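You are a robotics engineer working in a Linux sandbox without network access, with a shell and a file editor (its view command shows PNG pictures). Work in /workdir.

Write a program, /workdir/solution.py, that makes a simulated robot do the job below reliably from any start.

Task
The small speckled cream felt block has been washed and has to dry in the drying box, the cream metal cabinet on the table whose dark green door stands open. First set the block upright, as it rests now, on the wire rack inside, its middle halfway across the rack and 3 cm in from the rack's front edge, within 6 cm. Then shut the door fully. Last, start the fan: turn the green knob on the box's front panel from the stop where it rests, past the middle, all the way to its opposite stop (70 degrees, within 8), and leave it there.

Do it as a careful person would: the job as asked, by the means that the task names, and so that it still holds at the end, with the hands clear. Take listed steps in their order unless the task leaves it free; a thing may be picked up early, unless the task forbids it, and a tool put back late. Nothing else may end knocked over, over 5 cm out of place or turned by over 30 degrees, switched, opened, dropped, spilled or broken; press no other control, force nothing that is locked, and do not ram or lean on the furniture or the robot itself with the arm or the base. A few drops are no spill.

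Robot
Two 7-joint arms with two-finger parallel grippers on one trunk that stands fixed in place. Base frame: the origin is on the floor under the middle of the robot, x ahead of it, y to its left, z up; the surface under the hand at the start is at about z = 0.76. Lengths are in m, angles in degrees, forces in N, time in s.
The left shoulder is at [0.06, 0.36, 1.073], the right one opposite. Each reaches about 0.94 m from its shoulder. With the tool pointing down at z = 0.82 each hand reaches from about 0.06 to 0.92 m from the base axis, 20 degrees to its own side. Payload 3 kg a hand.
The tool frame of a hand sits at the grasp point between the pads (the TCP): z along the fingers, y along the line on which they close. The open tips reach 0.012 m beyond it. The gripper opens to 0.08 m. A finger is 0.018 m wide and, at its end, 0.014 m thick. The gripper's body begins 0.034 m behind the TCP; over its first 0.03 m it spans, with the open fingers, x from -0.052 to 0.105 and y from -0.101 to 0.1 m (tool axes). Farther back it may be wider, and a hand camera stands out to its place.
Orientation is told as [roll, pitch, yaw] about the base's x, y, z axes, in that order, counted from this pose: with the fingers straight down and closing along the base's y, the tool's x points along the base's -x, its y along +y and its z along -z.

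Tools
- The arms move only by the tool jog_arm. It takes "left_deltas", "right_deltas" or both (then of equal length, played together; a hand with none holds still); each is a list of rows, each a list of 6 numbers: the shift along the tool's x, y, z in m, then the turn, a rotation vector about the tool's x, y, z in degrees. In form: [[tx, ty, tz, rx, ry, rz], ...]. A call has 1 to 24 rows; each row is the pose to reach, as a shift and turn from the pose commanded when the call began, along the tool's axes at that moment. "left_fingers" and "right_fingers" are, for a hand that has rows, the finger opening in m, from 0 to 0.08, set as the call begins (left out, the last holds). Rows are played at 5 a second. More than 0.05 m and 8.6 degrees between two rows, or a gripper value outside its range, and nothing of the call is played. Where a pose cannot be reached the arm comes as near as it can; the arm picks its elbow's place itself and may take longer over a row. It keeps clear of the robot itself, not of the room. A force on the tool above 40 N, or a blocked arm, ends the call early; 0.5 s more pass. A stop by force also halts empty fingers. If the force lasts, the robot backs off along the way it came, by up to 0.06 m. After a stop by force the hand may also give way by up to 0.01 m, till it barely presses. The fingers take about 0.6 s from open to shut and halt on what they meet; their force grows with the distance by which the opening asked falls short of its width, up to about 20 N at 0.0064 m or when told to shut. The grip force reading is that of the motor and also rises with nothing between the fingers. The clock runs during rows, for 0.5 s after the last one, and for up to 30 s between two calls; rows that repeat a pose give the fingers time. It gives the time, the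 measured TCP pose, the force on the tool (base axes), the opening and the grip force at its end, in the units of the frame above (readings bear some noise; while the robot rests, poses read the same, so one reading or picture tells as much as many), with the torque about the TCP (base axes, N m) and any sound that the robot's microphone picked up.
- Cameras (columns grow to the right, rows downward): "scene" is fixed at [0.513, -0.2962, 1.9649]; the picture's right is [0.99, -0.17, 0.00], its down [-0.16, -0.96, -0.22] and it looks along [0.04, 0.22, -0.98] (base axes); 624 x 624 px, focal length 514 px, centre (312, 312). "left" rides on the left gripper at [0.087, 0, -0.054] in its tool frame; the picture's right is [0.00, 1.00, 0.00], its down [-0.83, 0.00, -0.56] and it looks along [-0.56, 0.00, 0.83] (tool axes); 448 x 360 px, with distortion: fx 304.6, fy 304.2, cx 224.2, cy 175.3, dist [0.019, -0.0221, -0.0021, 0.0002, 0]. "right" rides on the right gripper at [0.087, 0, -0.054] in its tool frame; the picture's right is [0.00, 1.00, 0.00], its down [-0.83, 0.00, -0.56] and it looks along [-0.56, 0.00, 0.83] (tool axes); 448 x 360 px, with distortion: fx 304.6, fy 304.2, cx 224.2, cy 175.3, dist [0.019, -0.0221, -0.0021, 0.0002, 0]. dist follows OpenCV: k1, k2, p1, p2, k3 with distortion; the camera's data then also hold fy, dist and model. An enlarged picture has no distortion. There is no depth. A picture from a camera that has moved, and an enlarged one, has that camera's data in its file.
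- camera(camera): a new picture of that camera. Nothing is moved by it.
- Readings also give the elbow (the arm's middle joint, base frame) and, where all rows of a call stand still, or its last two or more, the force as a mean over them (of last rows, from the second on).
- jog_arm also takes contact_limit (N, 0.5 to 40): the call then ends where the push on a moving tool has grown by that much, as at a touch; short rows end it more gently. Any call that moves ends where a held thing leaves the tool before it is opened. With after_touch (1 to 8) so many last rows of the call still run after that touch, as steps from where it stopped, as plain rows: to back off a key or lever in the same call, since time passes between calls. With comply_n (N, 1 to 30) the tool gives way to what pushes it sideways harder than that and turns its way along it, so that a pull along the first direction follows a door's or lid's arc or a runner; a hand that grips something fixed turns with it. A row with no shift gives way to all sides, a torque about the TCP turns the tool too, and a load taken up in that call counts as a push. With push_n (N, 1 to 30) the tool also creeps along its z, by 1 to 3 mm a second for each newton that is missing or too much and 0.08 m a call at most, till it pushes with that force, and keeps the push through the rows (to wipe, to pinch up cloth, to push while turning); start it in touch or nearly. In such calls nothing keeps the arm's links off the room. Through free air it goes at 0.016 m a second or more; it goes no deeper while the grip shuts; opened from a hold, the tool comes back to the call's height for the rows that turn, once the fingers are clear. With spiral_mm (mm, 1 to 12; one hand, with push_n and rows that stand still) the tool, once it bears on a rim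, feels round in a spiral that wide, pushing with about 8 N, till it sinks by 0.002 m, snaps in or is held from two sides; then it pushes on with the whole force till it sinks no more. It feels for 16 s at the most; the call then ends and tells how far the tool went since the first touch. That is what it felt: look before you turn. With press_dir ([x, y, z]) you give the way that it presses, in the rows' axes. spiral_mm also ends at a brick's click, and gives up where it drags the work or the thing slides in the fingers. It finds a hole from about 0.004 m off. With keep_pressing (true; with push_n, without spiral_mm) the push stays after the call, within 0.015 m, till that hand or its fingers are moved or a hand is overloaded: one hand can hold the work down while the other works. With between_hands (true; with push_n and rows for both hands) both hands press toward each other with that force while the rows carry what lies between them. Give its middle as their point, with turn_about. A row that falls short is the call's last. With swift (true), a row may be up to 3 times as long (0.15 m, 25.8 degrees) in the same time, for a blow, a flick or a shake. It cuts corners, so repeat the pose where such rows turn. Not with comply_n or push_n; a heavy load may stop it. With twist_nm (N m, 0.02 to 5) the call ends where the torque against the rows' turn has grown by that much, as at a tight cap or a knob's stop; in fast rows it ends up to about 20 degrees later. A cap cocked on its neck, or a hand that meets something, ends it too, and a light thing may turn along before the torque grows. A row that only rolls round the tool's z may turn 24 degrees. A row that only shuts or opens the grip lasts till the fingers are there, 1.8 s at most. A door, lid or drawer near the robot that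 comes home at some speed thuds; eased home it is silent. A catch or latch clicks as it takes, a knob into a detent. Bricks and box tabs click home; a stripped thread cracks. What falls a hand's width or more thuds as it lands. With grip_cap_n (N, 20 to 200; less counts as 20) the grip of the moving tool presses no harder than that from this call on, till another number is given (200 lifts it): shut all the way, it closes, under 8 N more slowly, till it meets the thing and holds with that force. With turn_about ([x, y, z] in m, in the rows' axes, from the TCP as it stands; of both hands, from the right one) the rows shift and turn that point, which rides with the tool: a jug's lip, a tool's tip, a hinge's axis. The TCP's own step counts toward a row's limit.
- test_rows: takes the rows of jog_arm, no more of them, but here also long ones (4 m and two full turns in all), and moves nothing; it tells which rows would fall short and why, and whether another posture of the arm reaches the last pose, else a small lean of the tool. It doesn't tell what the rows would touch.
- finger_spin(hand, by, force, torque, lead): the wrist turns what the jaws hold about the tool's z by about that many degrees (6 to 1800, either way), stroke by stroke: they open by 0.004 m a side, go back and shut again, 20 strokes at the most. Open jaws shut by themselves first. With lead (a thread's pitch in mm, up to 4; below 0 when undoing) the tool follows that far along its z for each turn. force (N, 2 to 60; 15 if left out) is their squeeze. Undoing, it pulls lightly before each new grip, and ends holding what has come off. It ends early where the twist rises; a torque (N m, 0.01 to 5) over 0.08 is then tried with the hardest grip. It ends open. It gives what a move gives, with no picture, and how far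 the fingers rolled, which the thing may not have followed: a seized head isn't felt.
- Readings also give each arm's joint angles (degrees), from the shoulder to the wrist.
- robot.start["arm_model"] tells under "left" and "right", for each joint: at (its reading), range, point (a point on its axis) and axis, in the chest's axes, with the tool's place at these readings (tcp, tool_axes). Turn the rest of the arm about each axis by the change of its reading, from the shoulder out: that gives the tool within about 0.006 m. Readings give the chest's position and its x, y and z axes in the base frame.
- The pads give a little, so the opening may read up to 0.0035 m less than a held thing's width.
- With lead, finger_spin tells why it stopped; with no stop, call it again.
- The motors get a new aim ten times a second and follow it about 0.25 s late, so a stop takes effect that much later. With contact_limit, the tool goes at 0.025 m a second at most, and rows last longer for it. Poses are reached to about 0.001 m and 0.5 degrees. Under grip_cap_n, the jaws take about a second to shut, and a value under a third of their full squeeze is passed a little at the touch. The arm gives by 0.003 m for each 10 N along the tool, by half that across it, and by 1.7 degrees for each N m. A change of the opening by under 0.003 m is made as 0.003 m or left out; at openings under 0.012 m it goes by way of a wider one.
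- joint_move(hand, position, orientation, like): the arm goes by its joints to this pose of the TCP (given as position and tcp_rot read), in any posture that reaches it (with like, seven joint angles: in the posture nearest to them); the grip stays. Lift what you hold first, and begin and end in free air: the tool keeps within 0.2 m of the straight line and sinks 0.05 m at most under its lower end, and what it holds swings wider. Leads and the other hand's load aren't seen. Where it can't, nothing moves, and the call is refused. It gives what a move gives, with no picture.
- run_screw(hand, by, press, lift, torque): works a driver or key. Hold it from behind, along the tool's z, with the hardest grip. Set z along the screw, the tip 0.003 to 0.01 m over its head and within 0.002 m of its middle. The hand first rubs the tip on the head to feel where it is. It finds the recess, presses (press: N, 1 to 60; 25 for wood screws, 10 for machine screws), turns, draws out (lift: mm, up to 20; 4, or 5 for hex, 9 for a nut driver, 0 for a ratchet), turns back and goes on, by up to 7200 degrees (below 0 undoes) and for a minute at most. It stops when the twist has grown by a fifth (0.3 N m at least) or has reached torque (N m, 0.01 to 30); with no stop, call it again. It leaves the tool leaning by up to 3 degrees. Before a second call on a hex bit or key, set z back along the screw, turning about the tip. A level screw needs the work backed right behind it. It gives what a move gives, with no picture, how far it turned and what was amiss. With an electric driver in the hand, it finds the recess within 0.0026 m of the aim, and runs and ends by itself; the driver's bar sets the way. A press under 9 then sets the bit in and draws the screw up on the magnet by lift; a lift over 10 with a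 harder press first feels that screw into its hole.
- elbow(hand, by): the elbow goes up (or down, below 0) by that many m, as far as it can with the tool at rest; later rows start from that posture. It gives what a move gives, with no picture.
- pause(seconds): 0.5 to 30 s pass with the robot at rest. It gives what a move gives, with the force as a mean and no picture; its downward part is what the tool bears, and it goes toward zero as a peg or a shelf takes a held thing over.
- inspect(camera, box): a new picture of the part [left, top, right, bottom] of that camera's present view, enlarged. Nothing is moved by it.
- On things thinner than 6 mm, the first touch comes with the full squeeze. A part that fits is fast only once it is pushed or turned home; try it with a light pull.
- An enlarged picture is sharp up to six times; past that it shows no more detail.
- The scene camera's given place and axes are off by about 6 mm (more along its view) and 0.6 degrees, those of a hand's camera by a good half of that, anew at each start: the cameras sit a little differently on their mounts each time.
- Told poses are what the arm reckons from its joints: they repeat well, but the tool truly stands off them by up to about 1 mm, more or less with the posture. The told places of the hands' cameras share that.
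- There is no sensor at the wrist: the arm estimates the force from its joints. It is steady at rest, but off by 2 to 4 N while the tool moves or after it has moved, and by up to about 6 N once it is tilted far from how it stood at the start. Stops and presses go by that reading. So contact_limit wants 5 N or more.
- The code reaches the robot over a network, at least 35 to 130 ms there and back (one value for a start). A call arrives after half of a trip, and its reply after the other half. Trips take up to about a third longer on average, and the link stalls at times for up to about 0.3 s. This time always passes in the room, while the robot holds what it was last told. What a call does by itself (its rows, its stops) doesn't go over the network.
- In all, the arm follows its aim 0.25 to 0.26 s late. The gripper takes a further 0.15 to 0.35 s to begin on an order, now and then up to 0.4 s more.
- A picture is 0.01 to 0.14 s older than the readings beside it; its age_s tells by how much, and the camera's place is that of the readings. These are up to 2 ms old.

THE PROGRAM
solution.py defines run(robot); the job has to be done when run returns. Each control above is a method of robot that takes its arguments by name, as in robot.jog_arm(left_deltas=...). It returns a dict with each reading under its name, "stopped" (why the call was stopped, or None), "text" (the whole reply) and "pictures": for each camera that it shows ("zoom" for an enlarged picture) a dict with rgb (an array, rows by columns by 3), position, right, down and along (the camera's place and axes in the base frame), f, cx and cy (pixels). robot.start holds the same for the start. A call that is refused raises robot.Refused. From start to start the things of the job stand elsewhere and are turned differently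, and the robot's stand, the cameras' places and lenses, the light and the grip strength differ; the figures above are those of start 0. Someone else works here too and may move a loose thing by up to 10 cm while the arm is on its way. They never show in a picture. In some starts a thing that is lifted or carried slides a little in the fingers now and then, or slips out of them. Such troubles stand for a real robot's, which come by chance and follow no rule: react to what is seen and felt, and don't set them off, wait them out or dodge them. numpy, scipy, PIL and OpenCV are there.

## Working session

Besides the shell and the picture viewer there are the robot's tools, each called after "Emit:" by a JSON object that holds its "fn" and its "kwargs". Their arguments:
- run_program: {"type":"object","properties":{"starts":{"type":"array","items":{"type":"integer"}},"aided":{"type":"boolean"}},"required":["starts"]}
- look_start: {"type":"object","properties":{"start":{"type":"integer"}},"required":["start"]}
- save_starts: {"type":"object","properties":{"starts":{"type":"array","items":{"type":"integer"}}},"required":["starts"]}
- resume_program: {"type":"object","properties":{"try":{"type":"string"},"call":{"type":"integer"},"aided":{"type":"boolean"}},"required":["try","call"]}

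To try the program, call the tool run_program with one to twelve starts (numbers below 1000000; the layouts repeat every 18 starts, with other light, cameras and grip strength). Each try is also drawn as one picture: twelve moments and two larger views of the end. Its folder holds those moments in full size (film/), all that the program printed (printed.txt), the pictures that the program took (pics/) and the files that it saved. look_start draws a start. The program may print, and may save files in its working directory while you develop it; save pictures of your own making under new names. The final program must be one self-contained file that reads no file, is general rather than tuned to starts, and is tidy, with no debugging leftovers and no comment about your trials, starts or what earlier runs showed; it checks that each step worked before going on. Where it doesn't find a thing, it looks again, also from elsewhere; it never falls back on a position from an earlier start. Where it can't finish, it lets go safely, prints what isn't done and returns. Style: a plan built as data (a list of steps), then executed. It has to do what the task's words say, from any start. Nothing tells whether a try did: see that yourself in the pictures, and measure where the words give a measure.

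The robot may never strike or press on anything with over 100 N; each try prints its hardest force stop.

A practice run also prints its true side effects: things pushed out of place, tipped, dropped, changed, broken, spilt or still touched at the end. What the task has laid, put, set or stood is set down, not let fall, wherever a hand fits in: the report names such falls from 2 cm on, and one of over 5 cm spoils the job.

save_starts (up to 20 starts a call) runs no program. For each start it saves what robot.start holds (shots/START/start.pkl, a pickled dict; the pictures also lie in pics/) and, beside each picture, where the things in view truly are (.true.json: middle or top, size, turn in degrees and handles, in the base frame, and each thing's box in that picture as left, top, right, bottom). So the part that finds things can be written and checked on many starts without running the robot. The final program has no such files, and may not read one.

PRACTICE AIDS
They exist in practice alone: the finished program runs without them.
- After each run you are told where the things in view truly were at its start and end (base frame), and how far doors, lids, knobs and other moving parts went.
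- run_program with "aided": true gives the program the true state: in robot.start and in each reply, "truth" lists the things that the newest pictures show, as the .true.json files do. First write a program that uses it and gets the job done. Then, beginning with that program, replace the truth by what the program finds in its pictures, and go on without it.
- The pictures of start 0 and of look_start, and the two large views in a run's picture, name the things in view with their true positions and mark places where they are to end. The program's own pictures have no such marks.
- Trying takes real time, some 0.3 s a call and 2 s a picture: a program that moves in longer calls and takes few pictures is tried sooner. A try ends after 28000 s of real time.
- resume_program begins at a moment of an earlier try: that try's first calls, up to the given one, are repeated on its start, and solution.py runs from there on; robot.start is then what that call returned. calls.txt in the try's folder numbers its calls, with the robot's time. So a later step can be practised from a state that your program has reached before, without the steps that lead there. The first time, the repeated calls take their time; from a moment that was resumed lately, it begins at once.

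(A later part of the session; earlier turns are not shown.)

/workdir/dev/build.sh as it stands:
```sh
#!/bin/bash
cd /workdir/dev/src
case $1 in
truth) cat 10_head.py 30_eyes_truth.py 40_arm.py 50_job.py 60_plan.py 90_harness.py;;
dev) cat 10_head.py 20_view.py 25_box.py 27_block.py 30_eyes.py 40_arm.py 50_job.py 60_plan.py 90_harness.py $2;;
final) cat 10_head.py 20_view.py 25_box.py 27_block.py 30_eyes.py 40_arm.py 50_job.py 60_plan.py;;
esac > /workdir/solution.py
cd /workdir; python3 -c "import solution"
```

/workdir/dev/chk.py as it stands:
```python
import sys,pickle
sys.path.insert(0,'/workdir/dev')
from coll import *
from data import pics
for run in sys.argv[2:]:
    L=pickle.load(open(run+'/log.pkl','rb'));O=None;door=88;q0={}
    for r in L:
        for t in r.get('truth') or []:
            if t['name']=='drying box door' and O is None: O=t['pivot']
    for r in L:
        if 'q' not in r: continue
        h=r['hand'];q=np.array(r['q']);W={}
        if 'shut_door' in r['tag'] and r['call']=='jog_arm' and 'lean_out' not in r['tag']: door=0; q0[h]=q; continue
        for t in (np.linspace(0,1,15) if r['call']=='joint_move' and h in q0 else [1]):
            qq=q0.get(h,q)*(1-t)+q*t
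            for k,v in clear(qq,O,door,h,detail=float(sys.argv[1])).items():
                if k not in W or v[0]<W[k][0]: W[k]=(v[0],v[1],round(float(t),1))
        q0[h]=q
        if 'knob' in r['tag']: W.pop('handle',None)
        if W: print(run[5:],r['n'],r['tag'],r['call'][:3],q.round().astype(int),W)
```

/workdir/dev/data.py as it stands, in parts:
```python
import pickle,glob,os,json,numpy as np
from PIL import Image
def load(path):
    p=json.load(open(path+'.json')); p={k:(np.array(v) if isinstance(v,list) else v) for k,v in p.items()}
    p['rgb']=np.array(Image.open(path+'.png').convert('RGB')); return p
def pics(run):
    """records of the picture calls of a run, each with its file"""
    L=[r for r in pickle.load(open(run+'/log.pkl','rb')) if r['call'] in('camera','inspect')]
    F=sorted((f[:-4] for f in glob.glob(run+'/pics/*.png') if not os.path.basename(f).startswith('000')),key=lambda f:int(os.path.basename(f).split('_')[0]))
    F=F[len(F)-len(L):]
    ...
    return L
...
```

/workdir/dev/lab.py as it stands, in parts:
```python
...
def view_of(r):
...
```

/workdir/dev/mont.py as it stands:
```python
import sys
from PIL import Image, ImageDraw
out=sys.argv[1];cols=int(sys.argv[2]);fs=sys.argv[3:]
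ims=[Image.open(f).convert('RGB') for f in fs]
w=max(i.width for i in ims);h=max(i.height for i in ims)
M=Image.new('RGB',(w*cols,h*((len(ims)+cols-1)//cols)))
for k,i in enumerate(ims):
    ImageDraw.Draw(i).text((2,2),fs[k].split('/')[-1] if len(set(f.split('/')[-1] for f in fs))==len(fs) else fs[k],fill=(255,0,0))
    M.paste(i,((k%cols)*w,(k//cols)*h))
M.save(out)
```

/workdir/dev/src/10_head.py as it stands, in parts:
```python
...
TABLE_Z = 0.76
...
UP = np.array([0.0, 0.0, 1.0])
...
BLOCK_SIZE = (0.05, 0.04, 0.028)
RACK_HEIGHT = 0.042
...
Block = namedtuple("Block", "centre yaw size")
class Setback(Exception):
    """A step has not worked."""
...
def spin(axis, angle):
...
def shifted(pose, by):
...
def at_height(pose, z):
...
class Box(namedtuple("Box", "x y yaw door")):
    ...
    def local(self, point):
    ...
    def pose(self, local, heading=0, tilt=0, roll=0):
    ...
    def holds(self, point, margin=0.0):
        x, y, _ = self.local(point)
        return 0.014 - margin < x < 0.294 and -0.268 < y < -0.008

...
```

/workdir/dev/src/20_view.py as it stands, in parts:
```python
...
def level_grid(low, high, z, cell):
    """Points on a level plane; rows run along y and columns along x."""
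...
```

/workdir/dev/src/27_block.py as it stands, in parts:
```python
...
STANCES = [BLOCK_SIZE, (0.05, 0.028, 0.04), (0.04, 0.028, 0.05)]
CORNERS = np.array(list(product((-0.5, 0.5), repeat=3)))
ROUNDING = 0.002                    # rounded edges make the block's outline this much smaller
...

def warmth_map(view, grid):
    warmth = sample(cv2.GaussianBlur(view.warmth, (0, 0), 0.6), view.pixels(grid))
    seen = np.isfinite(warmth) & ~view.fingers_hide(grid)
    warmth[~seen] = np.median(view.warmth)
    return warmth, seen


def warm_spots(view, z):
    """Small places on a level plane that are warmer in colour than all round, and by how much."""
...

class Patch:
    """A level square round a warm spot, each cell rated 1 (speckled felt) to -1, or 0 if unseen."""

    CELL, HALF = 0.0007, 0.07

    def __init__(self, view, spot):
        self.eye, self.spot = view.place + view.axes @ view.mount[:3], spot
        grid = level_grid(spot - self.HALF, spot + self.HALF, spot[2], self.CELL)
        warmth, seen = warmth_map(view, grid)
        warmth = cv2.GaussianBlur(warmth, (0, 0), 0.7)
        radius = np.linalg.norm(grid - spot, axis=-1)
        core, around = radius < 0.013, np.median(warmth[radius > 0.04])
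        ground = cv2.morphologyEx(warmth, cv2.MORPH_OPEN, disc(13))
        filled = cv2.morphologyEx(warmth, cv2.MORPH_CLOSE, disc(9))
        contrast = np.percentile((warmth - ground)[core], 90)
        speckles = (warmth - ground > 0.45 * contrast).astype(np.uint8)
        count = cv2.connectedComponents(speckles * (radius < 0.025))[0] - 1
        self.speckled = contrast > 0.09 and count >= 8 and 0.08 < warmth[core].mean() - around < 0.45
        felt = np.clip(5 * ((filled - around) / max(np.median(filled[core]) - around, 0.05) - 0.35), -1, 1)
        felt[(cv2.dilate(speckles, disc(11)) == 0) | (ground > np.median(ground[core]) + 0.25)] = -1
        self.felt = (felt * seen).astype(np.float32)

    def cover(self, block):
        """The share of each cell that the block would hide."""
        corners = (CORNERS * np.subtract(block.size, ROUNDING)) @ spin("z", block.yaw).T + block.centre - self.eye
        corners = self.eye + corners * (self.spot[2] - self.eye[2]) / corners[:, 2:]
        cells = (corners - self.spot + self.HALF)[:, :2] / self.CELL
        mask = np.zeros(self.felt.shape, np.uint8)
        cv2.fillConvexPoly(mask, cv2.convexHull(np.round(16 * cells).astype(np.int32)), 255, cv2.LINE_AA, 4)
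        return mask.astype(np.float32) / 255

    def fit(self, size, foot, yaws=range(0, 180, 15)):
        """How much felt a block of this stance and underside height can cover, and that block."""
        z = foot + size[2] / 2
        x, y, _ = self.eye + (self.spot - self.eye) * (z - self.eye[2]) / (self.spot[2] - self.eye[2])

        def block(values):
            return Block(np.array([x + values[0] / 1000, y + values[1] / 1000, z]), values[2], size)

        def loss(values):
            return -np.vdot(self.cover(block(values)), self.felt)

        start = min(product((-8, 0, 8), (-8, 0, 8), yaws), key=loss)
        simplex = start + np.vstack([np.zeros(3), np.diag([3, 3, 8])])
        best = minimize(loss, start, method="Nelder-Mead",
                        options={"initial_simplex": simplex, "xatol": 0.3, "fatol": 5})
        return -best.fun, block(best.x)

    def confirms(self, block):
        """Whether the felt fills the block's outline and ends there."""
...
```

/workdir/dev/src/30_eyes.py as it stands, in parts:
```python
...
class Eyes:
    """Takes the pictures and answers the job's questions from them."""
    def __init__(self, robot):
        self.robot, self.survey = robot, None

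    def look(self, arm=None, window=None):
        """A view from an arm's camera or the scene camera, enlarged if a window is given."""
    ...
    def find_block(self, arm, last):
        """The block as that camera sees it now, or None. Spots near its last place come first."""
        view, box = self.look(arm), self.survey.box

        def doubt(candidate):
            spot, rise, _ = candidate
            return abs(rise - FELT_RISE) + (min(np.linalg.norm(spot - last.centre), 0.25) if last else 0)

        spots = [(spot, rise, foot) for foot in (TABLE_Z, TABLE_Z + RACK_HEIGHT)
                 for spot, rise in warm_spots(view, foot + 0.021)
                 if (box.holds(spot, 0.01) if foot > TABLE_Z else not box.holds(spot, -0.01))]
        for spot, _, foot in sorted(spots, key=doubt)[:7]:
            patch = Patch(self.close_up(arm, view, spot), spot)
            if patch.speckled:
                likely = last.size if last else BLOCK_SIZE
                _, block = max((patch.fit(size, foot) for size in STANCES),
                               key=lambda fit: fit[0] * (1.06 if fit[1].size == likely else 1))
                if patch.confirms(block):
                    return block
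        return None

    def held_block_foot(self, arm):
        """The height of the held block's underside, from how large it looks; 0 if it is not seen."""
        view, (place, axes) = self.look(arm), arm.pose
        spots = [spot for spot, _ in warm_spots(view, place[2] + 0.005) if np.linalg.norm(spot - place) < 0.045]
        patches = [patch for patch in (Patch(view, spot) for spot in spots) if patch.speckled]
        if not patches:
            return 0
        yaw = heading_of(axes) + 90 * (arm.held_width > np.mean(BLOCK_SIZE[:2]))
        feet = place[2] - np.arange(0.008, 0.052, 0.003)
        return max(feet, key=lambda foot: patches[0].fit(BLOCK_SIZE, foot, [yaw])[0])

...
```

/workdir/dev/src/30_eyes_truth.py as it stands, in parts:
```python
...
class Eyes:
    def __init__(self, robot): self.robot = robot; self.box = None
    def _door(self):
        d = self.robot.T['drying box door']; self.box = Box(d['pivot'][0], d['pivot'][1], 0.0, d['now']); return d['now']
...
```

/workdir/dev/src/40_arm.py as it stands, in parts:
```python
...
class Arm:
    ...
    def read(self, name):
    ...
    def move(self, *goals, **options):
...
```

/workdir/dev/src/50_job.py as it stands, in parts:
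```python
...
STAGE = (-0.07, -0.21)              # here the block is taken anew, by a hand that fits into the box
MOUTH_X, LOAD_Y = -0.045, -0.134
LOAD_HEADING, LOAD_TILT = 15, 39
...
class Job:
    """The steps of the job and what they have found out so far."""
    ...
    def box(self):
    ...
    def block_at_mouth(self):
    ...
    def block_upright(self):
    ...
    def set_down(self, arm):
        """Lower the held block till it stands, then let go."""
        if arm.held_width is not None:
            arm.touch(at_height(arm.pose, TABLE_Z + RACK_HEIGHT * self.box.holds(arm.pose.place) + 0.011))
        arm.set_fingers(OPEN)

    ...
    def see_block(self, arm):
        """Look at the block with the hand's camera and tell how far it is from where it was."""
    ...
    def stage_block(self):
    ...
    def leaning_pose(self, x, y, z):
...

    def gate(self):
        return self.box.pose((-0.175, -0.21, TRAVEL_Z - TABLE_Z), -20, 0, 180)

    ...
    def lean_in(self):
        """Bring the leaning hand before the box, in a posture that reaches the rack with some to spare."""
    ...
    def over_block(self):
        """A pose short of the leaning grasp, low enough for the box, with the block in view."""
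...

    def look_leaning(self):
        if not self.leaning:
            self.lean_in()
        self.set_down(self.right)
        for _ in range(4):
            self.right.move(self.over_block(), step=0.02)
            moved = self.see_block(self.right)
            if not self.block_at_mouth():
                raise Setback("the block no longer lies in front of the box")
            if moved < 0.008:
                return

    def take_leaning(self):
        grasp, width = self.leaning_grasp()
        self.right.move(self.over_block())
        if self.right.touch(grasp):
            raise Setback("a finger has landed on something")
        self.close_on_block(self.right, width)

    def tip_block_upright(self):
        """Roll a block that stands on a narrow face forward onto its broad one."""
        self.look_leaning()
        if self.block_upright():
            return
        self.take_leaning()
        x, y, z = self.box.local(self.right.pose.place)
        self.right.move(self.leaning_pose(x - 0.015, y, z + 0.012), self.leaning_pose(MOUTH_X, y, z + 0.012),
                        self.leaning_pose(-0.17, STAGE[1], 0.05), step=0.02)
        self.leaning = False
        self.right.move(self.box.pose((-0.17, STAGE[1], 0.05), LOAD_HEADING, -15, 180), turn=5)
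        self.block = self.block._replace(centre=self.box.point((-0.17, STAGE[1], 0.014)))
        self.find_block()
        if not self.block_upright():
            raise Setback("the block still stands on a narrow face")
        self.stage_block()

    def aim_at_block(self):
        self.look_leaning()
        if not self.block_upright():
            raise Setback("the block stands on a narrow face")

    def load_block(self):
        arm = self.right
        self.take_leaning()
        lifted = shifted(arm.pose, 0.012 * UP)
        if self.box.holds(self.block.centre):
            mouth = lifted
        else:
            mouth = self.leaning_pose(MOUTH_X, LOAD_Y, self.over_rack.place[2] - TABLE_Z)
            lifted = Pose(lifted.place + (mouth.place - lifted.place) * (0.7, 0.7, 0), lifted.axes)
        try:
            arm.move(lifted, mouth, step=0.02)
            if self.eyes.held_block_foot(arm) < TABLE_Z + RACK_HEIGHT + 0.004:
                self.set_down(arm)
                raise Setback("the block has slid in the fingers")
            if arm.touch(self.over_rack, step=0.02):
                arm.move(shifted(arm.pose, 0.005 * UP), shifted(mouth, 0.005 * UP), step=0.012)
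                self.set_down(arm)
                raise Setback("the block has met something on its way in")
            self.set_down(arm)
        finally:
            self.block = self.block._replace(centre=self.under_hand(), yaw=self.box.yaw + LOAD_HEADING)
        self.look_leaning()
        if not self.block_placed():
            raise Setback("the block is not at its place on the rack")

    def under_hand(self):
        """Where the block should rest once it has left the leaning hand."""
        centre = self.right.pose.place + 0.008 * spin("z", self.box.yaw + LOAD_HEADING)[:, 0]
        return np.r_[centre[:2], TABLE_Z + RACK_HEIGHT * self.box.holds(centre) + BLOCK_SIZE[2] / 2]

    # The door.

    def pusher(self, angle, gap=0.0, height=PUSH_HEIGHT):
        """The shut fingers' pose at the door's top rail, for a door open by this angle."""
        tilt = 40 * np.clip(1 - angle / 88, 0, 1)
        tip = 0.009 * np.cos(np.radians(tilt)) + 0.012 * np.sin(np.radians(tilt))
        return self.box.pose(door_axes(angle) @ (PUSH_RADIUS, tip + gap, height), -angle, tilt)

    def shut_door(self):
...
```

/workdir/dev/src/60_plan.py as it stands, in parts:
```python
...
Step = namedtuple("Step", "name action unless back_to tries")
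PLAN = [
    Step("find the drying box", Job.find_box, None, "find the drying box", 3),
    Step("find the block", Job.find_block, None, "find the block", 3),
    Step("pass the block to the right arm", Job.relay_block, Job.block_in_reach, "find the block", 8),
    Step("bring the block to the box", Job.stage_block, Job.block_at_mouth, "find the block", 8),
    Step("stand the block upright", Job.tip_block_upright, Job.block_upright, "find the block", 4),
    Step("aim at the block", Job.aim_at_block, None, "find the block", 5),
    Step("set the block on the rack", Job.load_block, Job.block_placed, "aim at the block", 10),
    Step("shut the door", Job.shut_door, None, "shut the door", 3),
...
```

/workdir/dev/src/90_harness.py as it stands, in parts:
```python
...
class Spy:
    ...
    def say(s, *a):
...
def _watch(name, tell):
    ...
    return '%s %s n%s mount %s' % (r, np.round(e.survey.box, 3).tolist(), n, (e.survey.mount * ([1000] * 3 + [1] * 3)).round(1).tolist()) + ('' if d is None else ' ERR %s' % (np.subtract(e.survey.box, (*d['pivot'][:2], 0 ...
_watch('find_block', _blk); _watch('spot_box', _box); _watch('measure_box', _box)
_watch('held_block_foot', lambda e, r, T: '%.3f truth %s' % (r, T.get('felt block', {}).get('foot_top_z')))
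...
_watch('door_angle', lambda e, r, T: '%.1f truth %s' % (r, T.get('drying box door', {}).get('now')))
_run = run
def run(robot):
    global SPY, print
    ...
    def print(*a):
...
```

```bash
cd /workdir; python3 dev/mont.py /tmp/m.png 3 $(python3 dev/data.py runs/014_start0 52 54) $(python3 dev/data.py runs/014_start11 51 55 76) $(python3 dev/data.py runs/014_start3 67); python3 - <<'E'
import pickle
L=pickle.load(open('/workdir/runs/014_start11/log.pkl','rb'))
for r in L:
    if r['n'] in (33,51,76) and r.get('truth'):
        print(r['n'],[t for t in r['truth'] if t['name']=='felt block'])
L=pickle.load(open('/workdir/runs/014_start0/log.pkl','rb'))
for r in L:
    if r['n'] in (52,) and r.get('truth'):
        print(r['n'],[t for t in r['truth'] if t['name']=='felt block'])
E
```

```text
33 [{'name': 'felt block', 'centre': [0.729, -0.291, 0.774], 'size': [0.05, 0.04, 0.028], 'yaw': -165.0, 'tilt': 0, 'foot_top_z': [0.76, 0.788]}]
51 [{'name': 'felt block', 'centre': [0.791, -0.219, 0.785], 'size': [0.05, 0.04, 0.028], 'yaw': -146.0, 'tilt': 90, 'foot_top_z': [0.76, 0.81]}]
76 [{'name': 'felt block', 'centre': [0.644, -0.288, 0.785], 'size': [0.05, 0.04, 0.028], 'yaw': 15.0, 'tilt': 90, 'foot_top_z': [0.76, 0.81]}]
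52 [{'name': 'felt block', 'centre': [0.886, -0.212, 0.78], 'size': [0.05, 0.04, 0.028], 'yaw': -94.0, 'tilt': 90, 'foot_top_z': [0.76, 0.8]}]
```

View /tmp/m.png

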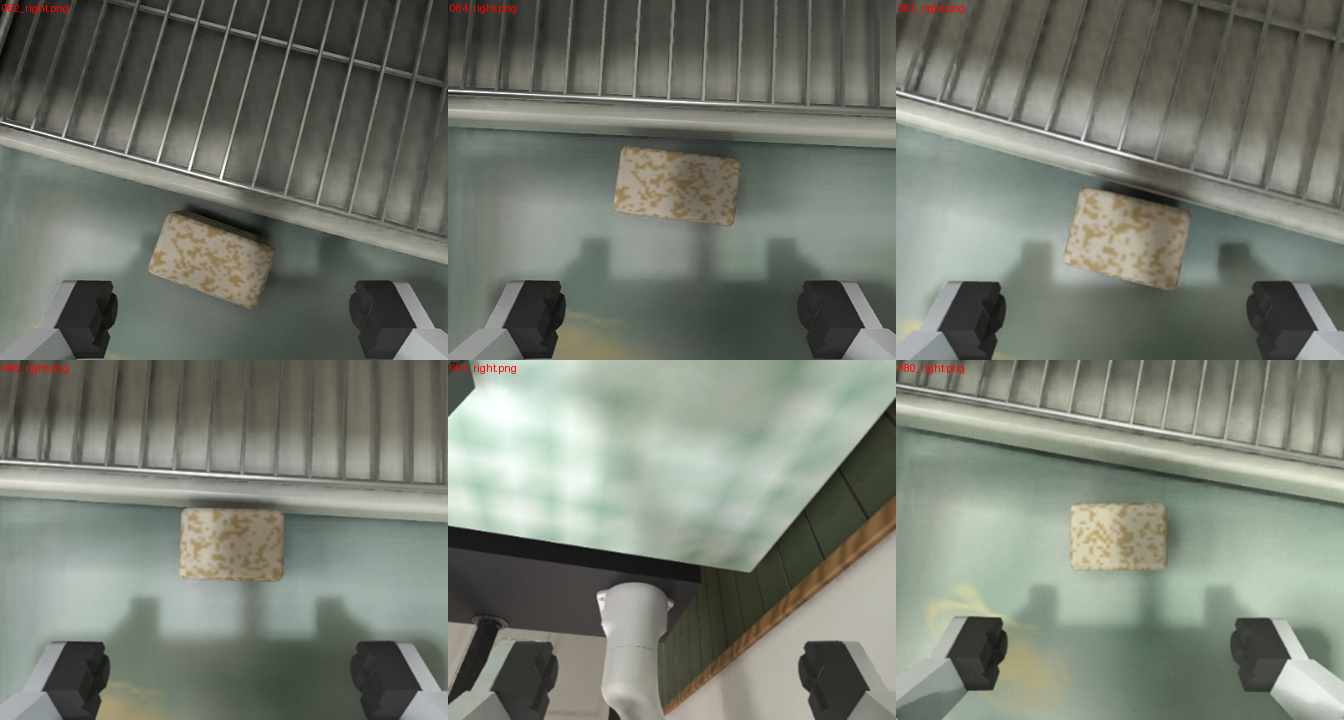

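```bash
cd /workdir; cat > dev/v10.py <<'E'
from lab import *
runs=sys.argv[1:]
for run in runs:
    P=pics(run)
    for r in P:
        b=r['T'].get('felt block')
        if r['call']!='camera' or r['kw']['camera']=='scene' or not b or 'see_block' not in r['tag']: continue
        v=view_of(r); c=np.array(b['centre']); foot=b['foot_top_z'][0]
        if v.focus[0]/np.linalg.norm(c-v.place)<1400: continue
        sp=[s for s,_ in warm_spots(v,foot+0.021) if np.linalg.norm((s-c)[:2])<0.03]
        if not sp: print(run[-11:],r['n'],'no spot'); continue
        p=Patch(v,sp[0]); F=[p.fit(s,foot)[0] for s in STANCES]
        print(run[-11:],r['n'],r['tag'][14:24],'h %.0f'%(1000*np.diff(b['foot_top_z'])[0]),'foot',foot,np.round(np.array(F)/max(F),3))
E
cd dev; python3 v10.py ../runs/014* ../runs/013_start{31,41,54,57} 2>&1 | awk '{print}' | cut -c1-90
```

```text
/014_start0 16 take_from_ h 28 foot 0.76 [1.    0.947 0.877]
/014_start0 34 carry:859 h 28 foot 0.76 [1.    0.972 0.872]
/014_start0 40 look_leani h 28 foot 0.76 [1.    0.751 0.801]
/014_start0 52 look_leani h 40 foot 0.76 [0.775 1.    0.897]
/014_start0 54 look_leani h 40 foot 0.76 [0.718 1.    0.874]
014_start11 15 take_from_ h 28 foot 0.76 [1.    0.774 0.866]
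014_start11 33 carry:859 h 28 foot 0.76 [1.    0.786 0.893]
014_start11 39 look_leani h 28 foot 0.76 [1.    0.762 0.798]
014_start11 51 look_leani h 50 foot 0.76 [1.    0.809 0.951]
014_start11 53 look_leani h 50 foot 0.76 [0.968 0.859 1.   ]
014_start11 55 look_leani h 50 foot 0.76 [0.892 0.839 1.   ]
014_start11 64 look_leani h 50 foot 0.76 [0.953 0.88  1.   ]
014_start11 66 look_leani h 50 foot 0.76 [0.905 0.844 1.   ]
/014_start2 15 take_from_ h 28 foot 0.76 [1.    0.75  0.841]
/014_start2 33 carry:859 h 28 foot 0.76 [1.    0.753 0.861]
/014_start2 39 look_leani h 28 foot 0.76 [1.    0.746 0.808]
/014_start2 51 look_leani h 28 foot 0.802 [1.    0.751 0.895]
/014_start2 63 look_leani h 28 foot 0.802 [1.    0.763 0.905]
/014_start3 14 take_from_ h 28 foot 0.76 [1.    0.737 0.851]
/014_start3 30 take_from_ h 28 foot 0.76 [1.    0.771 0.859]
/014_start3 47 carry:859 h 28 foot 0.76 [1.    0.763 0.883]
/014_start3 53 look_leani h 28 foot 0.76 [1.    0.742 0.846]
/014_start3 65 look_leani h 50 foot 0.76 [0.723 0.807 1.   ]
/014_start3 67 look_leani h 50 foot 0.76 [0.692 0.807 1.   ]
013_start31 17 take_from_ h 28 foot 0.76 [1.    0.728 0.866]
013_start31 34 take_from_ h 28 foot 0.76 [1.    0.722 0.866]
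013_start31 51 carry:859 h 28 foot 0.76 [1.    0.788 0.901]
013_start31 57 look_leani h 28 foot 0.76 [1.    0.764 0.798]
013_start31 69 look_leani h 28 foot 0.802 [1.    0.766 0.894]
013_start41 14 take_from_ h 28 foot 0.76 [1.    0.852 0.816]
013_start41 30 carry:859 h 28 foot 0.76 [1.    0.965 0.916]
013_start41 36 look_leani h 28 foot 0.76 [1.    0.77  0.917]
013_start41 48 look_leani h 28 foot 0.802 [0.992 0.79  1.   ]
013_start54 15 take_from_ h 28 foot 0.76 [1.    0.871 0.833]
013_start54 33 carry:859 h 28 foot 0.76 [1.    0.957 0.87 ]
013_start54 39 look_leani h 28 foot 0.76 [1.    0.767 0.845]
013_start54 50 look_leani h 28 foot 0.76 [1.    0.77  0.884]
013_start54 61 look_leani h 28 foot 0.76 [1.    0.751 0.859]
013_start54 71 look_leani h 28 foot 0.802 [1.    0.754 0.928]
013_start57 15 take_from_ h 28 foot 0.76 [1.    0.831 0.909]
013_start57 33 take_from_ h 28 foot 0.76 [1.    0.826 0.908]
013_start57 50 carry:859 h 28 foot 0.76 [1.    0.766 0.894]
013_start57 56 look_leani h 28 foot 0.76 [1.    0.773 0.962]
013_start57 68 look_leani h 28 foot 0.802 [0.958 0.78  1.   ]
```

```bash
cd /workdir; cp -r dev/src dev/src_013; python3 - <<'E'
p='dev/src/27_block.py'; s=open(p).read()
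s=s.replace('''def warmth_map(view, grid):''','''def along_ray(eye, points, z):
    """Where the lines from the eye through the points reach the height z."""
    return eye + (points - eye) * (z - eye[2]) / (points - eye)[..., 2:]


def warmth_map(view, grid):''')
s=s.replace('''class Patch:''','''def top_height(first, second, spot):
    """The height at which the speckles round a spot agree in two views, or None if at none."""
    def likeness(z):
        middle = along_ray(first.place, spot, z)
        grid = level_grid(middle - 0.01, middle + 0.01, z, 0.0005)
        a, b = (warmth_map(view, grid)[0] for view in (first, second))
        return cv2.matchTemplate(a, b, cv2.TM_CCOEFF_NORMED).item()

    best = max(TABLE_Z + np.arange(0.02, 0.1, 0.001), key=likeness)
    return best if likeness(best) > 0.5 else None


class Patch:''')
s=s.replace('''        corners = (CORNERS * np.subtract(block.size, ROUNDING)) @ spin("z", block.yaw).T + block.centre - self.eye
        corners = self.eye + corners * (self.spot[2] - self.eye[2]) / corners[:, 2:]
        cells = (corners - self.spot + self.HALF)[:, :2] / self.CELL
''','''        corners = block.centre + (CORNERS * np.subtract(block.size, ROUNDING)) @ spin("z", block.yaw).T
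        cells = (along_ray(self.eye, corners, self.spot[2]) - self.spot + self.HALF)[:, :2] / self.CELL
''')
s=s.replace('''        z = foot + size[2] / 2
        x, y, _ = self.eye + (self.spot - self.eye) * (z - self.eye[2]) / (self.spot[2] - self.eye[2])
''','''        x, y, z = along_ray(self.eye, self.spot, foot + size[2] / 2)
''')
open(p,'w').write(s)

p='dev/src/30_eyes.py'; s=open(p).read()
s=s.replace('''                likely = last.size if last else BLOCK_SIZE
''','')
s=s.replace("if fit[1].size == likely else 1","if fit[1].size == BLOCK_SIZE else 1")
s=s.replace('''                if patch.confirms(block):
                    return block
        return None
''','''                if patch.confirms(block):
                    self.block_view = view
                    return block
        return None

    def gauge_block(self, arm, block):
        """The block just found, its stance told by the height of its top as seen from a second place."""
        spot = block.centre + UP * block.size[2] / 2
        top = top_height(self.block_view, self.look(arm), spot)
        if top is None:
            raise Setback("the block's top cannot be made out")
        size, foot = min(product(STANCES, FOOTINGS), key=lambda way: abs(way[0][2] + way[1] - top))
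        return Patch(self.block_view, along_ray(self.block_view.place, spot, foot + 0.021)).fit(size, foot)[1]
''')
s=s.replace("self.robot, self.survey = robot, None","self.robot = robot\n        self.survey = self.block_view = None")
s=s.replace("for foot in (TABLE_Z, TABLE_Z + RACK_HEIGHT)","for foot in FOOTINGS")
open(p,'w').write(s)
p='dev/src/27_block.py'; s=open(p).read()
s=s.replace("CORNERS =","FOOTINGS = (TABLE_Z, TABLE_Z + RACK_HEIGHT)\nCORNERS =",1)
open(p,'w').write(s)

p='dev/src/50_job.py'; s=open(p).read()
old=s[s.index("    def look_leaning(self):"):s.index("    def take_leaning(self):")]
new='''    def aim_at_block(self):
        """Look at the block with the leaning hand till its place and stance are known."""
        arm = self.right
        if not self.leaning:
            self.lean_in()
        self.set_down(arm)
        for _ in range(4):
            arm.move(self.over_block(), step=0.02)
            moved = self.see_block(arm)
            if not self.block_at_mouth():
                raise Setback("the block no longer lies in front of the box")
            if moved < 0.008:
                break
        arm.move(shifted(arm.pose, -0.02 * self.load_direction()))
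        self.block = self.eyes.gauge_block(arm, self.block)

'''
s=s.replace(old,new)
old=s[s.index("    def tip_block_upright(self):"):s.index("    def load_block(self):")]
new='''    def tip_block_upright(self):
        """Roll a block that has tumbled back from the sill forward onto its broad face."""
        arm = self.right
        self.take_leaning()
        x, y, z = self.box.local(arm.pose.place) + (-0.015, 0, 0.012)
        arm.move(self.leaning_pose(x, y, z), self.leaning_pose(min(x, MOUTH_X), y, z),
                 self.leaning_pose(*TIPPING), step=0.02)
        self.leaning = False
        self.block = self.under_hand()
        arm.move(self.box.pose(TIPPING, LOAD_HEADING, -15, 180), turn=5)
        self.set_down(arm)
        self.stage_block()
        self.aim_at_block()
        if not self.block_upright():
            raise Setback("the block still stands on a narrow face")

'''
s=s.replace(old,new)
s=s.replace('''            self.block = self.block._replace(centre=self.under_hand(), yaw=self.box.yaw + LOAD_HEADING)
        self.look_leaning()
''','''            self.block = self.under_hand()
        self.aim_at_block()
''')
old=s[s.index("    def under_hand(self):"):s.index("    # The door.")]
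s=s.replace(old,'')
s=s.replace('''    def gate(self):''','''    def load_direction(self):
        return spin("z", self.box.yaw + LOAD_HEADING)[:, 0]

    def under_hand(self):
        """The block as it should rest once it has left the leaning hand."""
        centre = self.right.pose.place + 0.008 * self.load_direction()
        centre[2] = FOOTINGS[self.box.holds(centre)] + BLOCK_SIZE[2] / 2
        return Block(centre, self.box.yaw + LOAD_HEADING, BLOCK_SIZE)

    def gate(self):''')
s=s.replace("at_height(arm.pose, TABLE_Z + RACK_HEIGHT * self.box.holds(arm.pose.place) + 0.011)","at_height(arm.pose, FOOTINGS[self.box.holds(arm.pose.place)] + 0.011)")
s=s.replace("MOUTH_X, LOAD_Y =","TIPPING = (-0.17, -0.21, 0.062)     # here the hand has room to roll a tumbled block over\nMOUTH_X, LOAD_Y =")
open(p,'w').write(s)
p='dev/src/10_head.py'; s=open(p).read()
s=s.replace("return 0.014 - margin < x < 0.294 and -0.268 < y < -0.008","return bool(0.014 - margin < x < 0.294 and -0.268 < y < -0.008)")
open(p,'w').write(s)
p='dev/src/60_plan.py'; s=open(p).read()
a='''    Step("stand the block upright", Job.tip_block_upright, Job.block_upright, "find the block", 4),\n'''
b='''    Step("aim at the block", Job.aim_at_block, None, "find the block", 5),\n'''
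s=s.replace(a+b,b+a)
open(p,'w').write(s)
p='dev/src/90_harness.py'; s=open(p).read()
s=s.replace("_watch('find_block', _blk);","_watch('find_block', _blk); _watch('gauge_block', _blk);")
s=s.replace("_run = run\n","""_th = top_height
def top_height(a, b, spot):
    r = _th(a, b, spot); SPY.say('EYES top', r and round(r, 3), 'truth', SPY.T.get('felt block', {}).get('foot_top_z')); return r
_run = run
""")
open(p,'w').write(s)
E
dev/build.sh dev ../x_drop.py
```

```text
(no output)
```

Emit:
{"fn": "run_program", "kwargs": {"starts": [0,11,3], "aided": true}}

```text
start 0: the program ran to its end; ended at 187 s after 136 calls; force stops 0; side effects: none; picture: runs/015_start0/film.png
truly, at the start (base frame, m): felt block middle [0.393, 0.249, 0.774], turned -85.0 degrees; drying box door middle [0.752, -0.092, 0.887], turned to 88.0 degrees (shut 0.0, open 110.0); drying box knob middle [0.894, -0.404, 0.84], turned to -35.0 degrees (shut -35.0, open 35.0); wooden plaque middle [0.695, 0.12, 0.768], turned -81.0 degrees; berry coaster middle [0.705, 0.305, 0.767], turned -10.0 degrees; blue flower coaster middle [0.67, 0.415, 0.767], turned -50.0 degrees; sponge middle [0.85, 0.045, 0.776]; wax tin middle [0.85, 0.245, 0.77], turned -90.0 degrees
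truly, at the end (base frame, m): felt block middle [0.954, -0.212, 0.816], turned -76.0 degrees; drying box rack top [1.02, -0.22, 0.802], turned -90.0 degrees; drying box door middle [0.752, -0.092, 0.887], turned to 88.0 degrees (shut 0.0, open 110.0); drying box knob middle [0.894, -0.404, 0.84], turned to -35.0 degrees (shut -35.0, open 35.0); drying box fan middle [1.161, -0.215, 0.895], turned to 0.0 degrees (shut 0.0, open 360.0); sponge middle [0.85, 0.045, 0.776]; drying box cord middle [0.872, -0.54, 0.791]; drying box plug middle [0.82, -0.598, 0.92], turned -180.0 degrees; wooden plaque middle [0.695, 0.12, 0.768], turned -81.0 degrees; old plaque middle [0.47, 0.615, 0.769], turned -90.0 degrees; cork facing middle [0.47, 0.45, 0.761], turned -90.0 degrees; press plate middle [1.12, 0.15, 0.829], slid to -0.0 (shut 0.0, open 0.014); press ram middle [1.12, 0.15, 0.861], slid to 0.0 (shut 0.0, open 0.036)
truly, parts that move: drying box door turns from 0 (shut) to 110 (open) degrees: 88 at the start, 88 to 88 on the way, 88 at the end; drying box knob turns from -35 (shut) to 35 (open) degrees: -35 at the start, -35 to -35 on the way, -35 at the end; drying box fan turns from 0 (shut) to 360 (open) degrees: 0 at the start, 0 to 0 on the way, 0 at the end; press plate slides from 0 (shut) to 14 (open) mm: -0 at the start, -0 to -0 on the way, -0 at the end; press ram slides from 0 (shut) to 36 (open) mm: 0 at the start, 0 to 0 on the way, 0 at the end; press screw turns from 0 (shut) to 1620 (open) degrees: 0 at the start, 0 to 0 on the way, 0 at the end
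[28] Could not bring the block to the box: the block has slipped out of the fingers.
[44] Could not bring the block to the box: the block has slipped out of the fingers.
[82] TEST drop at 0.012
[82] Could not set the block on the rack: the block has slipped out of the fingers.
[136] The block is on the rack, the door is shut and the knob is at its far stop.
calls 136 sim time 186.8 cpu 15

start 11: the program ran to its end; ended at 193 s after 150 calls; force stops 0; side effects: none; picture: runs/015_start11/film.png
truly, at the start (base frame, m): felt block middle [0.459, 0.252, 0.774], turned -161.0 degrees; drying box rack top [0.92, -0.22, 0.802], turned -90.0 degrees; drying box door middle [0.652, -0.092, 0.887], turned to 88.0 degrees (shut 0.0, open 110.0); drying box knob middle [0.794, -0.404, 0.84], turned to -35.0 degrees (shut -35.0, open 35.0); drying box plug middle [0.72, -0.598, 0.92], turned 180.0 degrees; wooden plaque middle [0.595, 0.12, 0.768], turned -81.0 degrees; drying box cord middle [0.771, -0.54, 0.791]; berry coaster middle [0.605, 0.305, 0.767], turned -10.0 degrees; sponge middle [0.75, 0.045, 0.776]; wax tin middle [0.75, 0.245, 0.77], turned -90.0 degrees
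truly, at the end (base frame, m): felt block middle [0.862, -0.212, 0.816], turned -165.0 degrees; drying box rack top [0.92, -0.22, 0.802], turned -90.0 degrees; drying box door middle [0.652, -0.092, 0.887], turned to 88.0 degrees (shut 0.0, open 110.0); drying box knob middle [0.794, -0.404, 0.84], turned to -35.0 degrees (shut -35.0, open 35.0); drying box fan middle [1.061, -0.215, 0.895], turned to 0.0 degrees (shut 0.0, open 360.0); sponge middle [0.75, 0.045, 0.776]; drying box cord middle [0.771, -0.54, 0.791]; drying box plug middle [0.72, -0.598, 0.92], turned 180.0 degrees; wooden plaque middle [0.595, 0.12, 0.768], turned -81.0 degrees; press plate middle [1.02, 0.15, 0.829], slid to -0.0 (shut 0.0, open 0.014); press ram middle [1.02, 0.15, 0.861], slid to 0.0 (shut 0.0, open 0.036); plain coaster middle [0.595, 0.54, 0.767], turned -90.0 degrees; blue flower coaster middle [0.57, 0.415, 0.767], turned -50.0 degrees
truly, parts that move: drying box door turns from 0 (shut) to 110 (open) degrees: 88 at the start, 88 to 88 on the way, 88 at the end; drying box knob turns from -35 (shut) to 35 (open) degrees: -35 at the start, -35 to -35 on the way, -35 at the end; drying box fan turns from 0 (shut) to 360 (open) degrees: 0 at the start, 0 to 0 on the way, 0 at the end; press plate slides from 0 (shut) to 14 (open) mm: -0 at the start, -0 to -0 on the way, -0 at the end; press ram slides from 0 (shut) to 36 (open) mm: 0 at the start, 0 to 0 on the way, 0 at the end; press screw turns from 0 (shut) to 1620 (open) degrees: 0 at the start, 0 to 0 on the way, 0 at the end
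[24] Could not bring the block to the box: the block has slipped out of the fingers.
[41] Could not bring the block to the box: the block has slipped out of the fingers.
[81] TEST drop at 0.002
[81] Could not set the block on the rack: the block has slipped out of the fingers.
[131] Could not set the block on the rack: the block has slid in the fingers.
[150] The block is on the rack, the door is shut and the knob is at its far stop.
calls 150 sim time 193.3 cpu 13

start 3: the program ran to its end; ended at 164 s after 113 calls; force stops 0; side effects: none; picture: runs/015_start3/film.png
truly, at the start (base frame, m): felt block middle [0.266, 0.102, 0.774], turned -25.0 degrees; drying box rack top [0.87, -0.27, 0.802], turned -90.0 degrees; drying box door middle [0.602, -0.142, 0.887], turned to 88.0 degrees (shut 0.0, open 110.0); drying box knob middle [0.744, -0.454, 0.84], turned to -35.0 degrees (shut -35.0, open 35.0); wooden plaque middle [0.545, 0.07, 0.768], turned -81.0 degrees; drying box plug middle [0.67, -0.648, 0.92], turned -180.0 degrees; sponge middle [0.7, -0.005, 0.776]; wax tin middle [0.7, 0.195, 0.77], turned -90.0 degrees; berry coaster middle [0.555, 0.255, 0.767], turned -10.0 degrees; mixing cup middle [0.682, 0.308, 0.795], turned -90.0 degrees
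truly, at the end (base frame, m): felt block middle [0.813, -0.266, 0.816], turned 15.0 degrees; drying box rack top [0.87, -0.27, 0.802], turned -90.0 degrees; drying box door middle [0.602, -0.142, 0.887], turned to 88.0 degrees (shut 0.0, open 110.0); drying box knob middle [0.744, -0.454, 0.84], turned to -35.0 degrees (shut -35.0, open 35.0); drying box fan middle [1.011, -0.265, 0.895], turned to 0.0 degrees (shut 0.0, open 360.0); sponge middle [0.7, -0.005, 0.776]; drying box cord middle [0.722, -0.59, 0.791]; drying box plug middle [0.67, -0.648, 0.92], turned -180.0 degrees; wooden plaque middle [0.545, 0.07, 0.768], turned -81.0 degrees; old plaque middle [0.32, 0.565, 0.769], turned -90.0 degrees; plain coaster middle [0.545, 0.49, 0.767], turned -90.0 degrees; cork facing middle [0.32, 0.4, 0.761], turned -90.0 degrees; press plate middle [0.97, 0.1, 0.829], slid to -0.0 (shut 0.0, open 0.014); 34 mm flat brush middle [0.428, 0.702, 0.774], turned -155.0 degrees; press ram middle [0.97, 0.1, 0.861], slid to 0.0 (shut 0.0, open 0.036); blue flower coaster middle [0.52, 0.365, 0.767], turned -50.0 degrees
truly, parts that move: drying box door turns from 0 (shut) to 110 (open) degrees: 88 at the start, 88 to 88 on the way, 88 at the end; drying box knob turns from -35 (shut) to 35 (open) degrees: -35 at the start, -35 to -35 on the way, -35 at the end; drying box fan turns from 0 (shut) to 360 (open) degrees: 0 at the start, 0 to 0 on the way, 0 at the end; press plate slides from 0 (shut) to 14 (open) mm: -0 at the start, -0 to -0 on the way, -0 at the end; press ram slides from 0 (shut) to 36 (open) mm: 0 at the start, 0 to 0 on the way, 0 at the end; press screw turns from 0 (shut) to 1620 (open) degrees: 0 at the start, 0 to 0 on the way, 0 at the end
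[45] Could not set the block on the rack: the block has slipped out of the fingers.
[59] TEST drop at -0.012
[59] Could not set the block on the rack: the block has slipped out of the fingers.
[113] The block is on the rack, the door is shut and the knob is at its far stop.
calls 113 sim time 164.1 cpu 10
```

```bash
cd /workdir; for s in 0 11 3; do echo == $s; grep -E "EYES (top|gauge)|tip_block.*jog|PRINT" runs/015_start$s/log.txt | cut -c1-150; done; python3 dev/chk.py 0.012 runs/015_start* | cut -c1-200
```

```text
== 0
      PRINT Could not bring the block to the box: the block has slipped out of the fingers.
      PRINT Could not bring the block to the box: the block has slipped out of the fingers.
      EYES top 0.787 truth [0.76, 0.788]
      EYES gauge_block [ 0.826 -0.292  0.774] yaw 106  local [-0.072 -0.211  0.014] ERR [-1. -1.  0.] 1 tilt 0
      PRINT TEST drop at 0.012
      PRINT Could not set the block on the rack: the block has slipped out of the fingers.
      EYES top 0.802 truth [0.76, 0.8]
      EYES gauge_block [ 0.874 -0.212  0.78 ] yaw 85 (0.05, 0.028, 0.04) local [-0.024 -0.13   0.02 ] ERR [-1. -2.  0.] -0 tilt 90
 90 take_leaning:985<tip_block_upright:993 jog t=113 r [ 0.832 -0.214  0.827] [   6   53    0   87  -56    2 -122] F[-2.1, 1.1, -0.1] op 0.0800 
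 91 take_leaning:986<tip_block_upright:993 jog t=116 r [ 0.866 -0.212  0.784] [   3   64    5   73  -53    6 -128] F[-1.0, 2.1, -0.9] op 0.0800 
 93 tip_block_upright:995              jog t=120 r [ 0.728 -0.291  0.821] [   9   43  -14  112  -54  -23 -135] F[-1.2, 2.3, -1.3] op 0.0516 
 94 tip_block_upright:999              jog t=123 r [ 0.728 -0.291  0.822] [ -20   55   37   80  -34   72 -172] F[1.5, -0.2, 1.0] op 0.0496 
 95 set_down:761<tip_block_upright:1000 jog t=125 r [ 0.728 -0.291  0.796] [ -20   58   36   79  -35   70 -171] F[1.8, -0.8, 0.1] op 0.0496 ['stopped 
 97 set_down:762<tip_block_upright:1000 jog t=128 r [ 0.728 -0.291  0.796] [ -20   58   36   79  -35   70 -171] F[1.5, -0.8, -0.5] op 0.0796 
119 aim_at_block:974<tip_block_upright:1002 jog t=165 r [ 0.787 -0.303  0.821] [ -11   49    9  100  -54  -10 -146] F[-1.8, 1.7, 0.0] op 0.0796 
121 aim_at_block:980<tip_block_upright:1002 jog t=166 r [ 0.768 -0.308  0.82 ] [  -7   46    3  105  -54  -14 -144] F[-1.0, 2.9, -0.1] op 0.0796 
      EYES top 0.789 truth [0.76, 0.788]
      EYES gauge_block [ 0.826 -0.293  0.774] yaw 105  local [-0.072 -0.211  0.014] ERR [-1. -2.  0.] 0 tilt 0
      EYES top 0.833 truth [0.802, 0.83]
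      EYES gauge_block [ 0.953 -0.214  0.816] yaw 105  local [ 0.055 -0.133  0.056] ERR [-1. -2.  0.] 1 tilt 0
      PRINT The block is on the rack, the door is shut and the knob is at its far stop.
== 11
      PRINT Could not bring the block to the box: the block has slipped out of the fingers.
      PRINT Could not bring the block to the box: the block has slipped out of the fingers.
      EYES top 0.785 truth [0.76, 0.788]
      EYES gauge_block [ 0.728 -0.293  0.774] yaw 16  local [-0.071 -0.212  0.014] ERR [ 1. -2.  0.] 1 tilt 0
      PRINT TEST drop at 0.002
      PRINT Could not set the block on the rack: the block has slipped out of the fingers.
      EYES top 0.809 truth [0.76, 0.81]
      EYES gauge_block [ 0.791 -0.221  0.785] yaw 90 (0.04, 0.028, 0.05) local [-0.007 -0.14   0.025] ERR [-1. -2.  0.] -89 tilt 90
 91 take_leaning:985<tip_block_upright:993 jog t=106 r [ 0.749 -0.223  0.832] [  28   44  -22  112  -27  -14 -138] F[-2.0, 3.1, 1.0] op 0.0796 
 92 take_leaning:986<tip_block_upright:993 jog t=108 r [ 0.784 -0.222  0.789] [  23   53  -18  101  -27  -13 -137] F[-0.8, 1.8, 0.5] op 0.0796 
 94 tip_block_upright:995              jog t=113 r [ 0.629 -0.29   0.822] [  14   34  -15  137  -28  -33 -161] F[-2.6, 1.9, -0.2] op 0.0396 
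 95 tip_block_upright:999              jog t=116 r [ 0.628 -0.292  0.823] [ -22   37   31  108  -25   57 -172] F[-3.0, 0.8, 0.2] op 0.0396 
 96 set_down:761<tip_block_upright:1000 jog t=118 r [ 0.629 -0.292  0.796] [ -21   40   30  108  -26   55 -171] F[-3.6, 1.5, 1.7] op 0.0396 ['stopped 
 98 set_down:762<tip_block_upright:1000 jog t=120 r [ 0.628 -0.292  0.796] [ -21   40   30  108  -26   55 -171] F[-2.6, 1.0, 0.2] op 0.0796 
120 aim_at_block:974<tip_block_upright:1002 jog t=156 r [ 0.687 -0.3    0.821] [   6   38  -10  124  -39  -26 -154] F[-2.4, 3.0, 0.6] op 0.0796 
122 aim_at_block:980<tip_block_upright:1002 jog t=157 r [ 0.668 -0.306  0.82 ] [   8   37  -12  128  -38  -29 -155] F[0.3, 1.4, 0.0] op 0.0796 
      EYES top 0.787 truth [0.76, 0.788]
      EYES gauge_block [ 0.728 -0.293  0.774] yaw 16  local [-0.07  -0.212  0.014] ERR [ 0. -2.  0.] 1 tilt 0
      PRINT Could not set the block on the rack: the block has slid in the fingers.
      EYES top 0.786 truth [0.76, 0.788]
      EYES gauge_block [ 0.759 -0.215  0.774] yaw 16  local [-0.039 -0.135  0.014] ERR [-0. -1.  0.] 1 tilt 0
      EYES top 0.829 truth [0.802, 0.83]
      EYES gauge_block [ 0.863 -0.213  0.816] yaw 16  local [ 0.065 -0.133  0.056] ERR [ 1. -1.  0.] 1 tilt 0
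      PRINT The block is on the rack, the door is shut and the knob is at its far stop.
== 3
      EYES top 0.787 truth [0.76, 0.788]
      EYES gauge_block [ 0.678 -0.342  0.774] yaw 15  local [-0.07  -0.21   0.014] ERR [-1.  1.  0.] 0 tilt 0
      PRINT Could not set the block on the rack: the block has slipped out of the fingers.
      EYES top 0.785 truth [0.76, 0.788]
      EYES gauge_block [ 0.708 -0.271  0.774] yaw 16  local [-0.04  -0.139  0.014] ERR [-1.  1.  0.] 1 tilt 0
      PRINT TEST drop at -0.012
      PRINT Could not set the block on the rack: the block has slipped out of the fingers.
      EYES top 0.808 truth [0.76, 0.81]
      EYES gauge_block [ 0.72  -0.273  0.785] yaw 98 (0.04, 0.028, 0.05) local [-0.028 -0.14   0.025] ERR [-1.  1.  0.] 89 tilt 90
 67 take_leaning:985<tip_block_upright:993 jog t=90 r [ 0.679 -0.279  0.832] [  13   35   -8  130  -11  -24 -168] F[-0.2, 0.3, 2.1] op 0.0801 
 68 take_leaning:986<tip_block_upright:993 jog t=93 r [ 0.712 -0.274  0.789] [  12   44   -7  120  -12  -24 -167] F[-0.3, 0.3, 2.5] op 0.0801 
 70 tip_block_upright:995              jog t=98 r [ 0.579 -0.342  0.824] [ -34   33   33  149    2  -33 -209] F[-0.2, -0.1, 1.8] op 0.0392 
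 71 tip_block_upright:999              jog t=100 r [ 0.577 -0.342  0.82 ] [  -5   25    8  123   -9   46 -185] F[0.2, -2.2, 1.9] op 0.0392 
 72 set_down:761<tip_block_upright:1000 jog t=102 r [ 0.577 -0.341  0.807] [  -5   27    8  123   -9   45 -185] F[-1.2, -0.7, 2.6] op 0.0392 ['stopped
 74 set_down:762<tip_block_upright:1000 jog t=104 r [ 0.577 -0.341  0.807] [  -5   27    8  123   -9   45 -185] F[-1.6, -0.7, 1.9] op 0.0792 
 96 aim_at_block:974<tip_block_upright:1002 jog t=142 r [ 0.64  -0.355  0.821] [ -12   34    3  135  -32  -29 -173] F[-0.8, -1.0, 1.8] op 0.0795 
 98 aim_at_block:980<tip_block_upright:1002 jog t=143 r [ 0.62  -0.36   0.821] [ -11   33    1  139  -32  -32 -174] F[0.8, -2.0, 3.1] op 0.0795 
      EYES top 0.784 truth [0.76, 0.788]
      EYES gauge_block [ 0.68  -0.342  0.774] yaw 16  local [-0.068 -0.21   0.014] ERR [-1.  1.  0.] 1 tilt 0
      EYES top 0.83 truth [0.802, 0.83]
      EYES gauge_block [ 0.812 -0.265  0.816] yaw 15  local [ 0.063 -0.132  0.056] ERR [-1.  1.  0.] -0 tilt 0
      PRINT The block is on the rack, the door is shut and the knob is at its far stop.
```

```bash
cd /workdir; python3 - <<'E'
p='dev/src/27_block.py'; s=open(p).read()
s=s.replace("        self.eye, self.spot = view.place + view.axes @ view.mount[:3], spot\n","        self.view, self.spot = view, spot\n        self.eye = view.place + view.axes @ view.mount[:3]\n")
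open(p,'w').write(s)
p='dev/src/30_eyes.py'; s=open(p).read()
s=s.replace("self.block_view = view","self.patch = patch").replace("self.survey = self.block_view = None","self.survey = self.patch = None")
old=s[s.index("    def gauge_block("):s.index("    def held_block_foot(")]
new='''    def gauge_block(self, arm):
        """The block just found, its stance settled by the height of its top as seen from a second place."""
        top = top_height(self.patch.view, self.look(arm), self.patch.spot)
        if top is None:
            raise Setback("the block's top cannot be made out")

        def merit(fit):
            covered, block = fit
            return covered * np.exp(-abs(block.centre[2] + block.size[2] / 2 - top) / 0.04)

        return max((self.patch.fit(*way) for way in product(STANCES, FOOTINGS)), key=merit)[1]

'''
s=s.replace(old,new)
open(p,'w').write(s)
p='dev/src/50_job.py'; s=open(p).read()
s=s.replace('''        arm.move(shifted(arm.pose, -0.02 * self.load_direction()))
        self.block = self.eyes.gauge_block(arm, self.block)''','''        arm.move(shifted(arm.pose, -0.02 * self.load_direction()))
        self.block = self.eyes.gauge_block(arm)''')
old=s[s.index("        x, y, z = self.box.local(arm.pose.place) + (-0.015"):s.index("        self.stage_block()\n        self.aim_at_block()")]
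new='''        x, y, z = self.box.local(arm.pose.place) + (-0.015, 0, 0.012)
        arm.move(self.leaning_pose(x, y, z), self.leaning_pose(min(x, STAGE[0]), y, max(z, TIPPING[2])), step=0.02)
        self.leaning = False
        arm.move(self.box.pose(TIPPING, LOAD_HEADING, -15, 180), turn=5)
        self.set_down(arm)
        self.block = self.under_hand()
'''
s=s.replace(old,new)
open(p,'w').write(s)
E
cat > dev/x_lost.py <<'E'

_fb = Eyes.find_block
_st = dict(n=0, moved=False)
def _fb2(self, arm, last):
    _st['n'] += 1
    r = _fb(self, arm, last)
    if _st['n'] <= 10:
        print('TEST look', _st['n'], arm and arm.side, 'found' if r else 'not found'); return None
    if r and not _st['moved']:
        _st['moved'] = True
        a = self.survey.box.x * 900 + self.survey.box.y * 500
        a = np.radians(90 * round(a / 45))
        print('TEST offset', np.round([np.cos(a), np.sin(a)]))
        return r._replace(centre=r.centre + 0.1 * np.array([np.cos(a), np.sin(a), 0]), yaw=r.yaw + 35)
    return r
Eyes.find_block = _fb2
del PLAN[4:]
E
dev/build.sh dev ../x_lost.py
```

```text
(no output)
```

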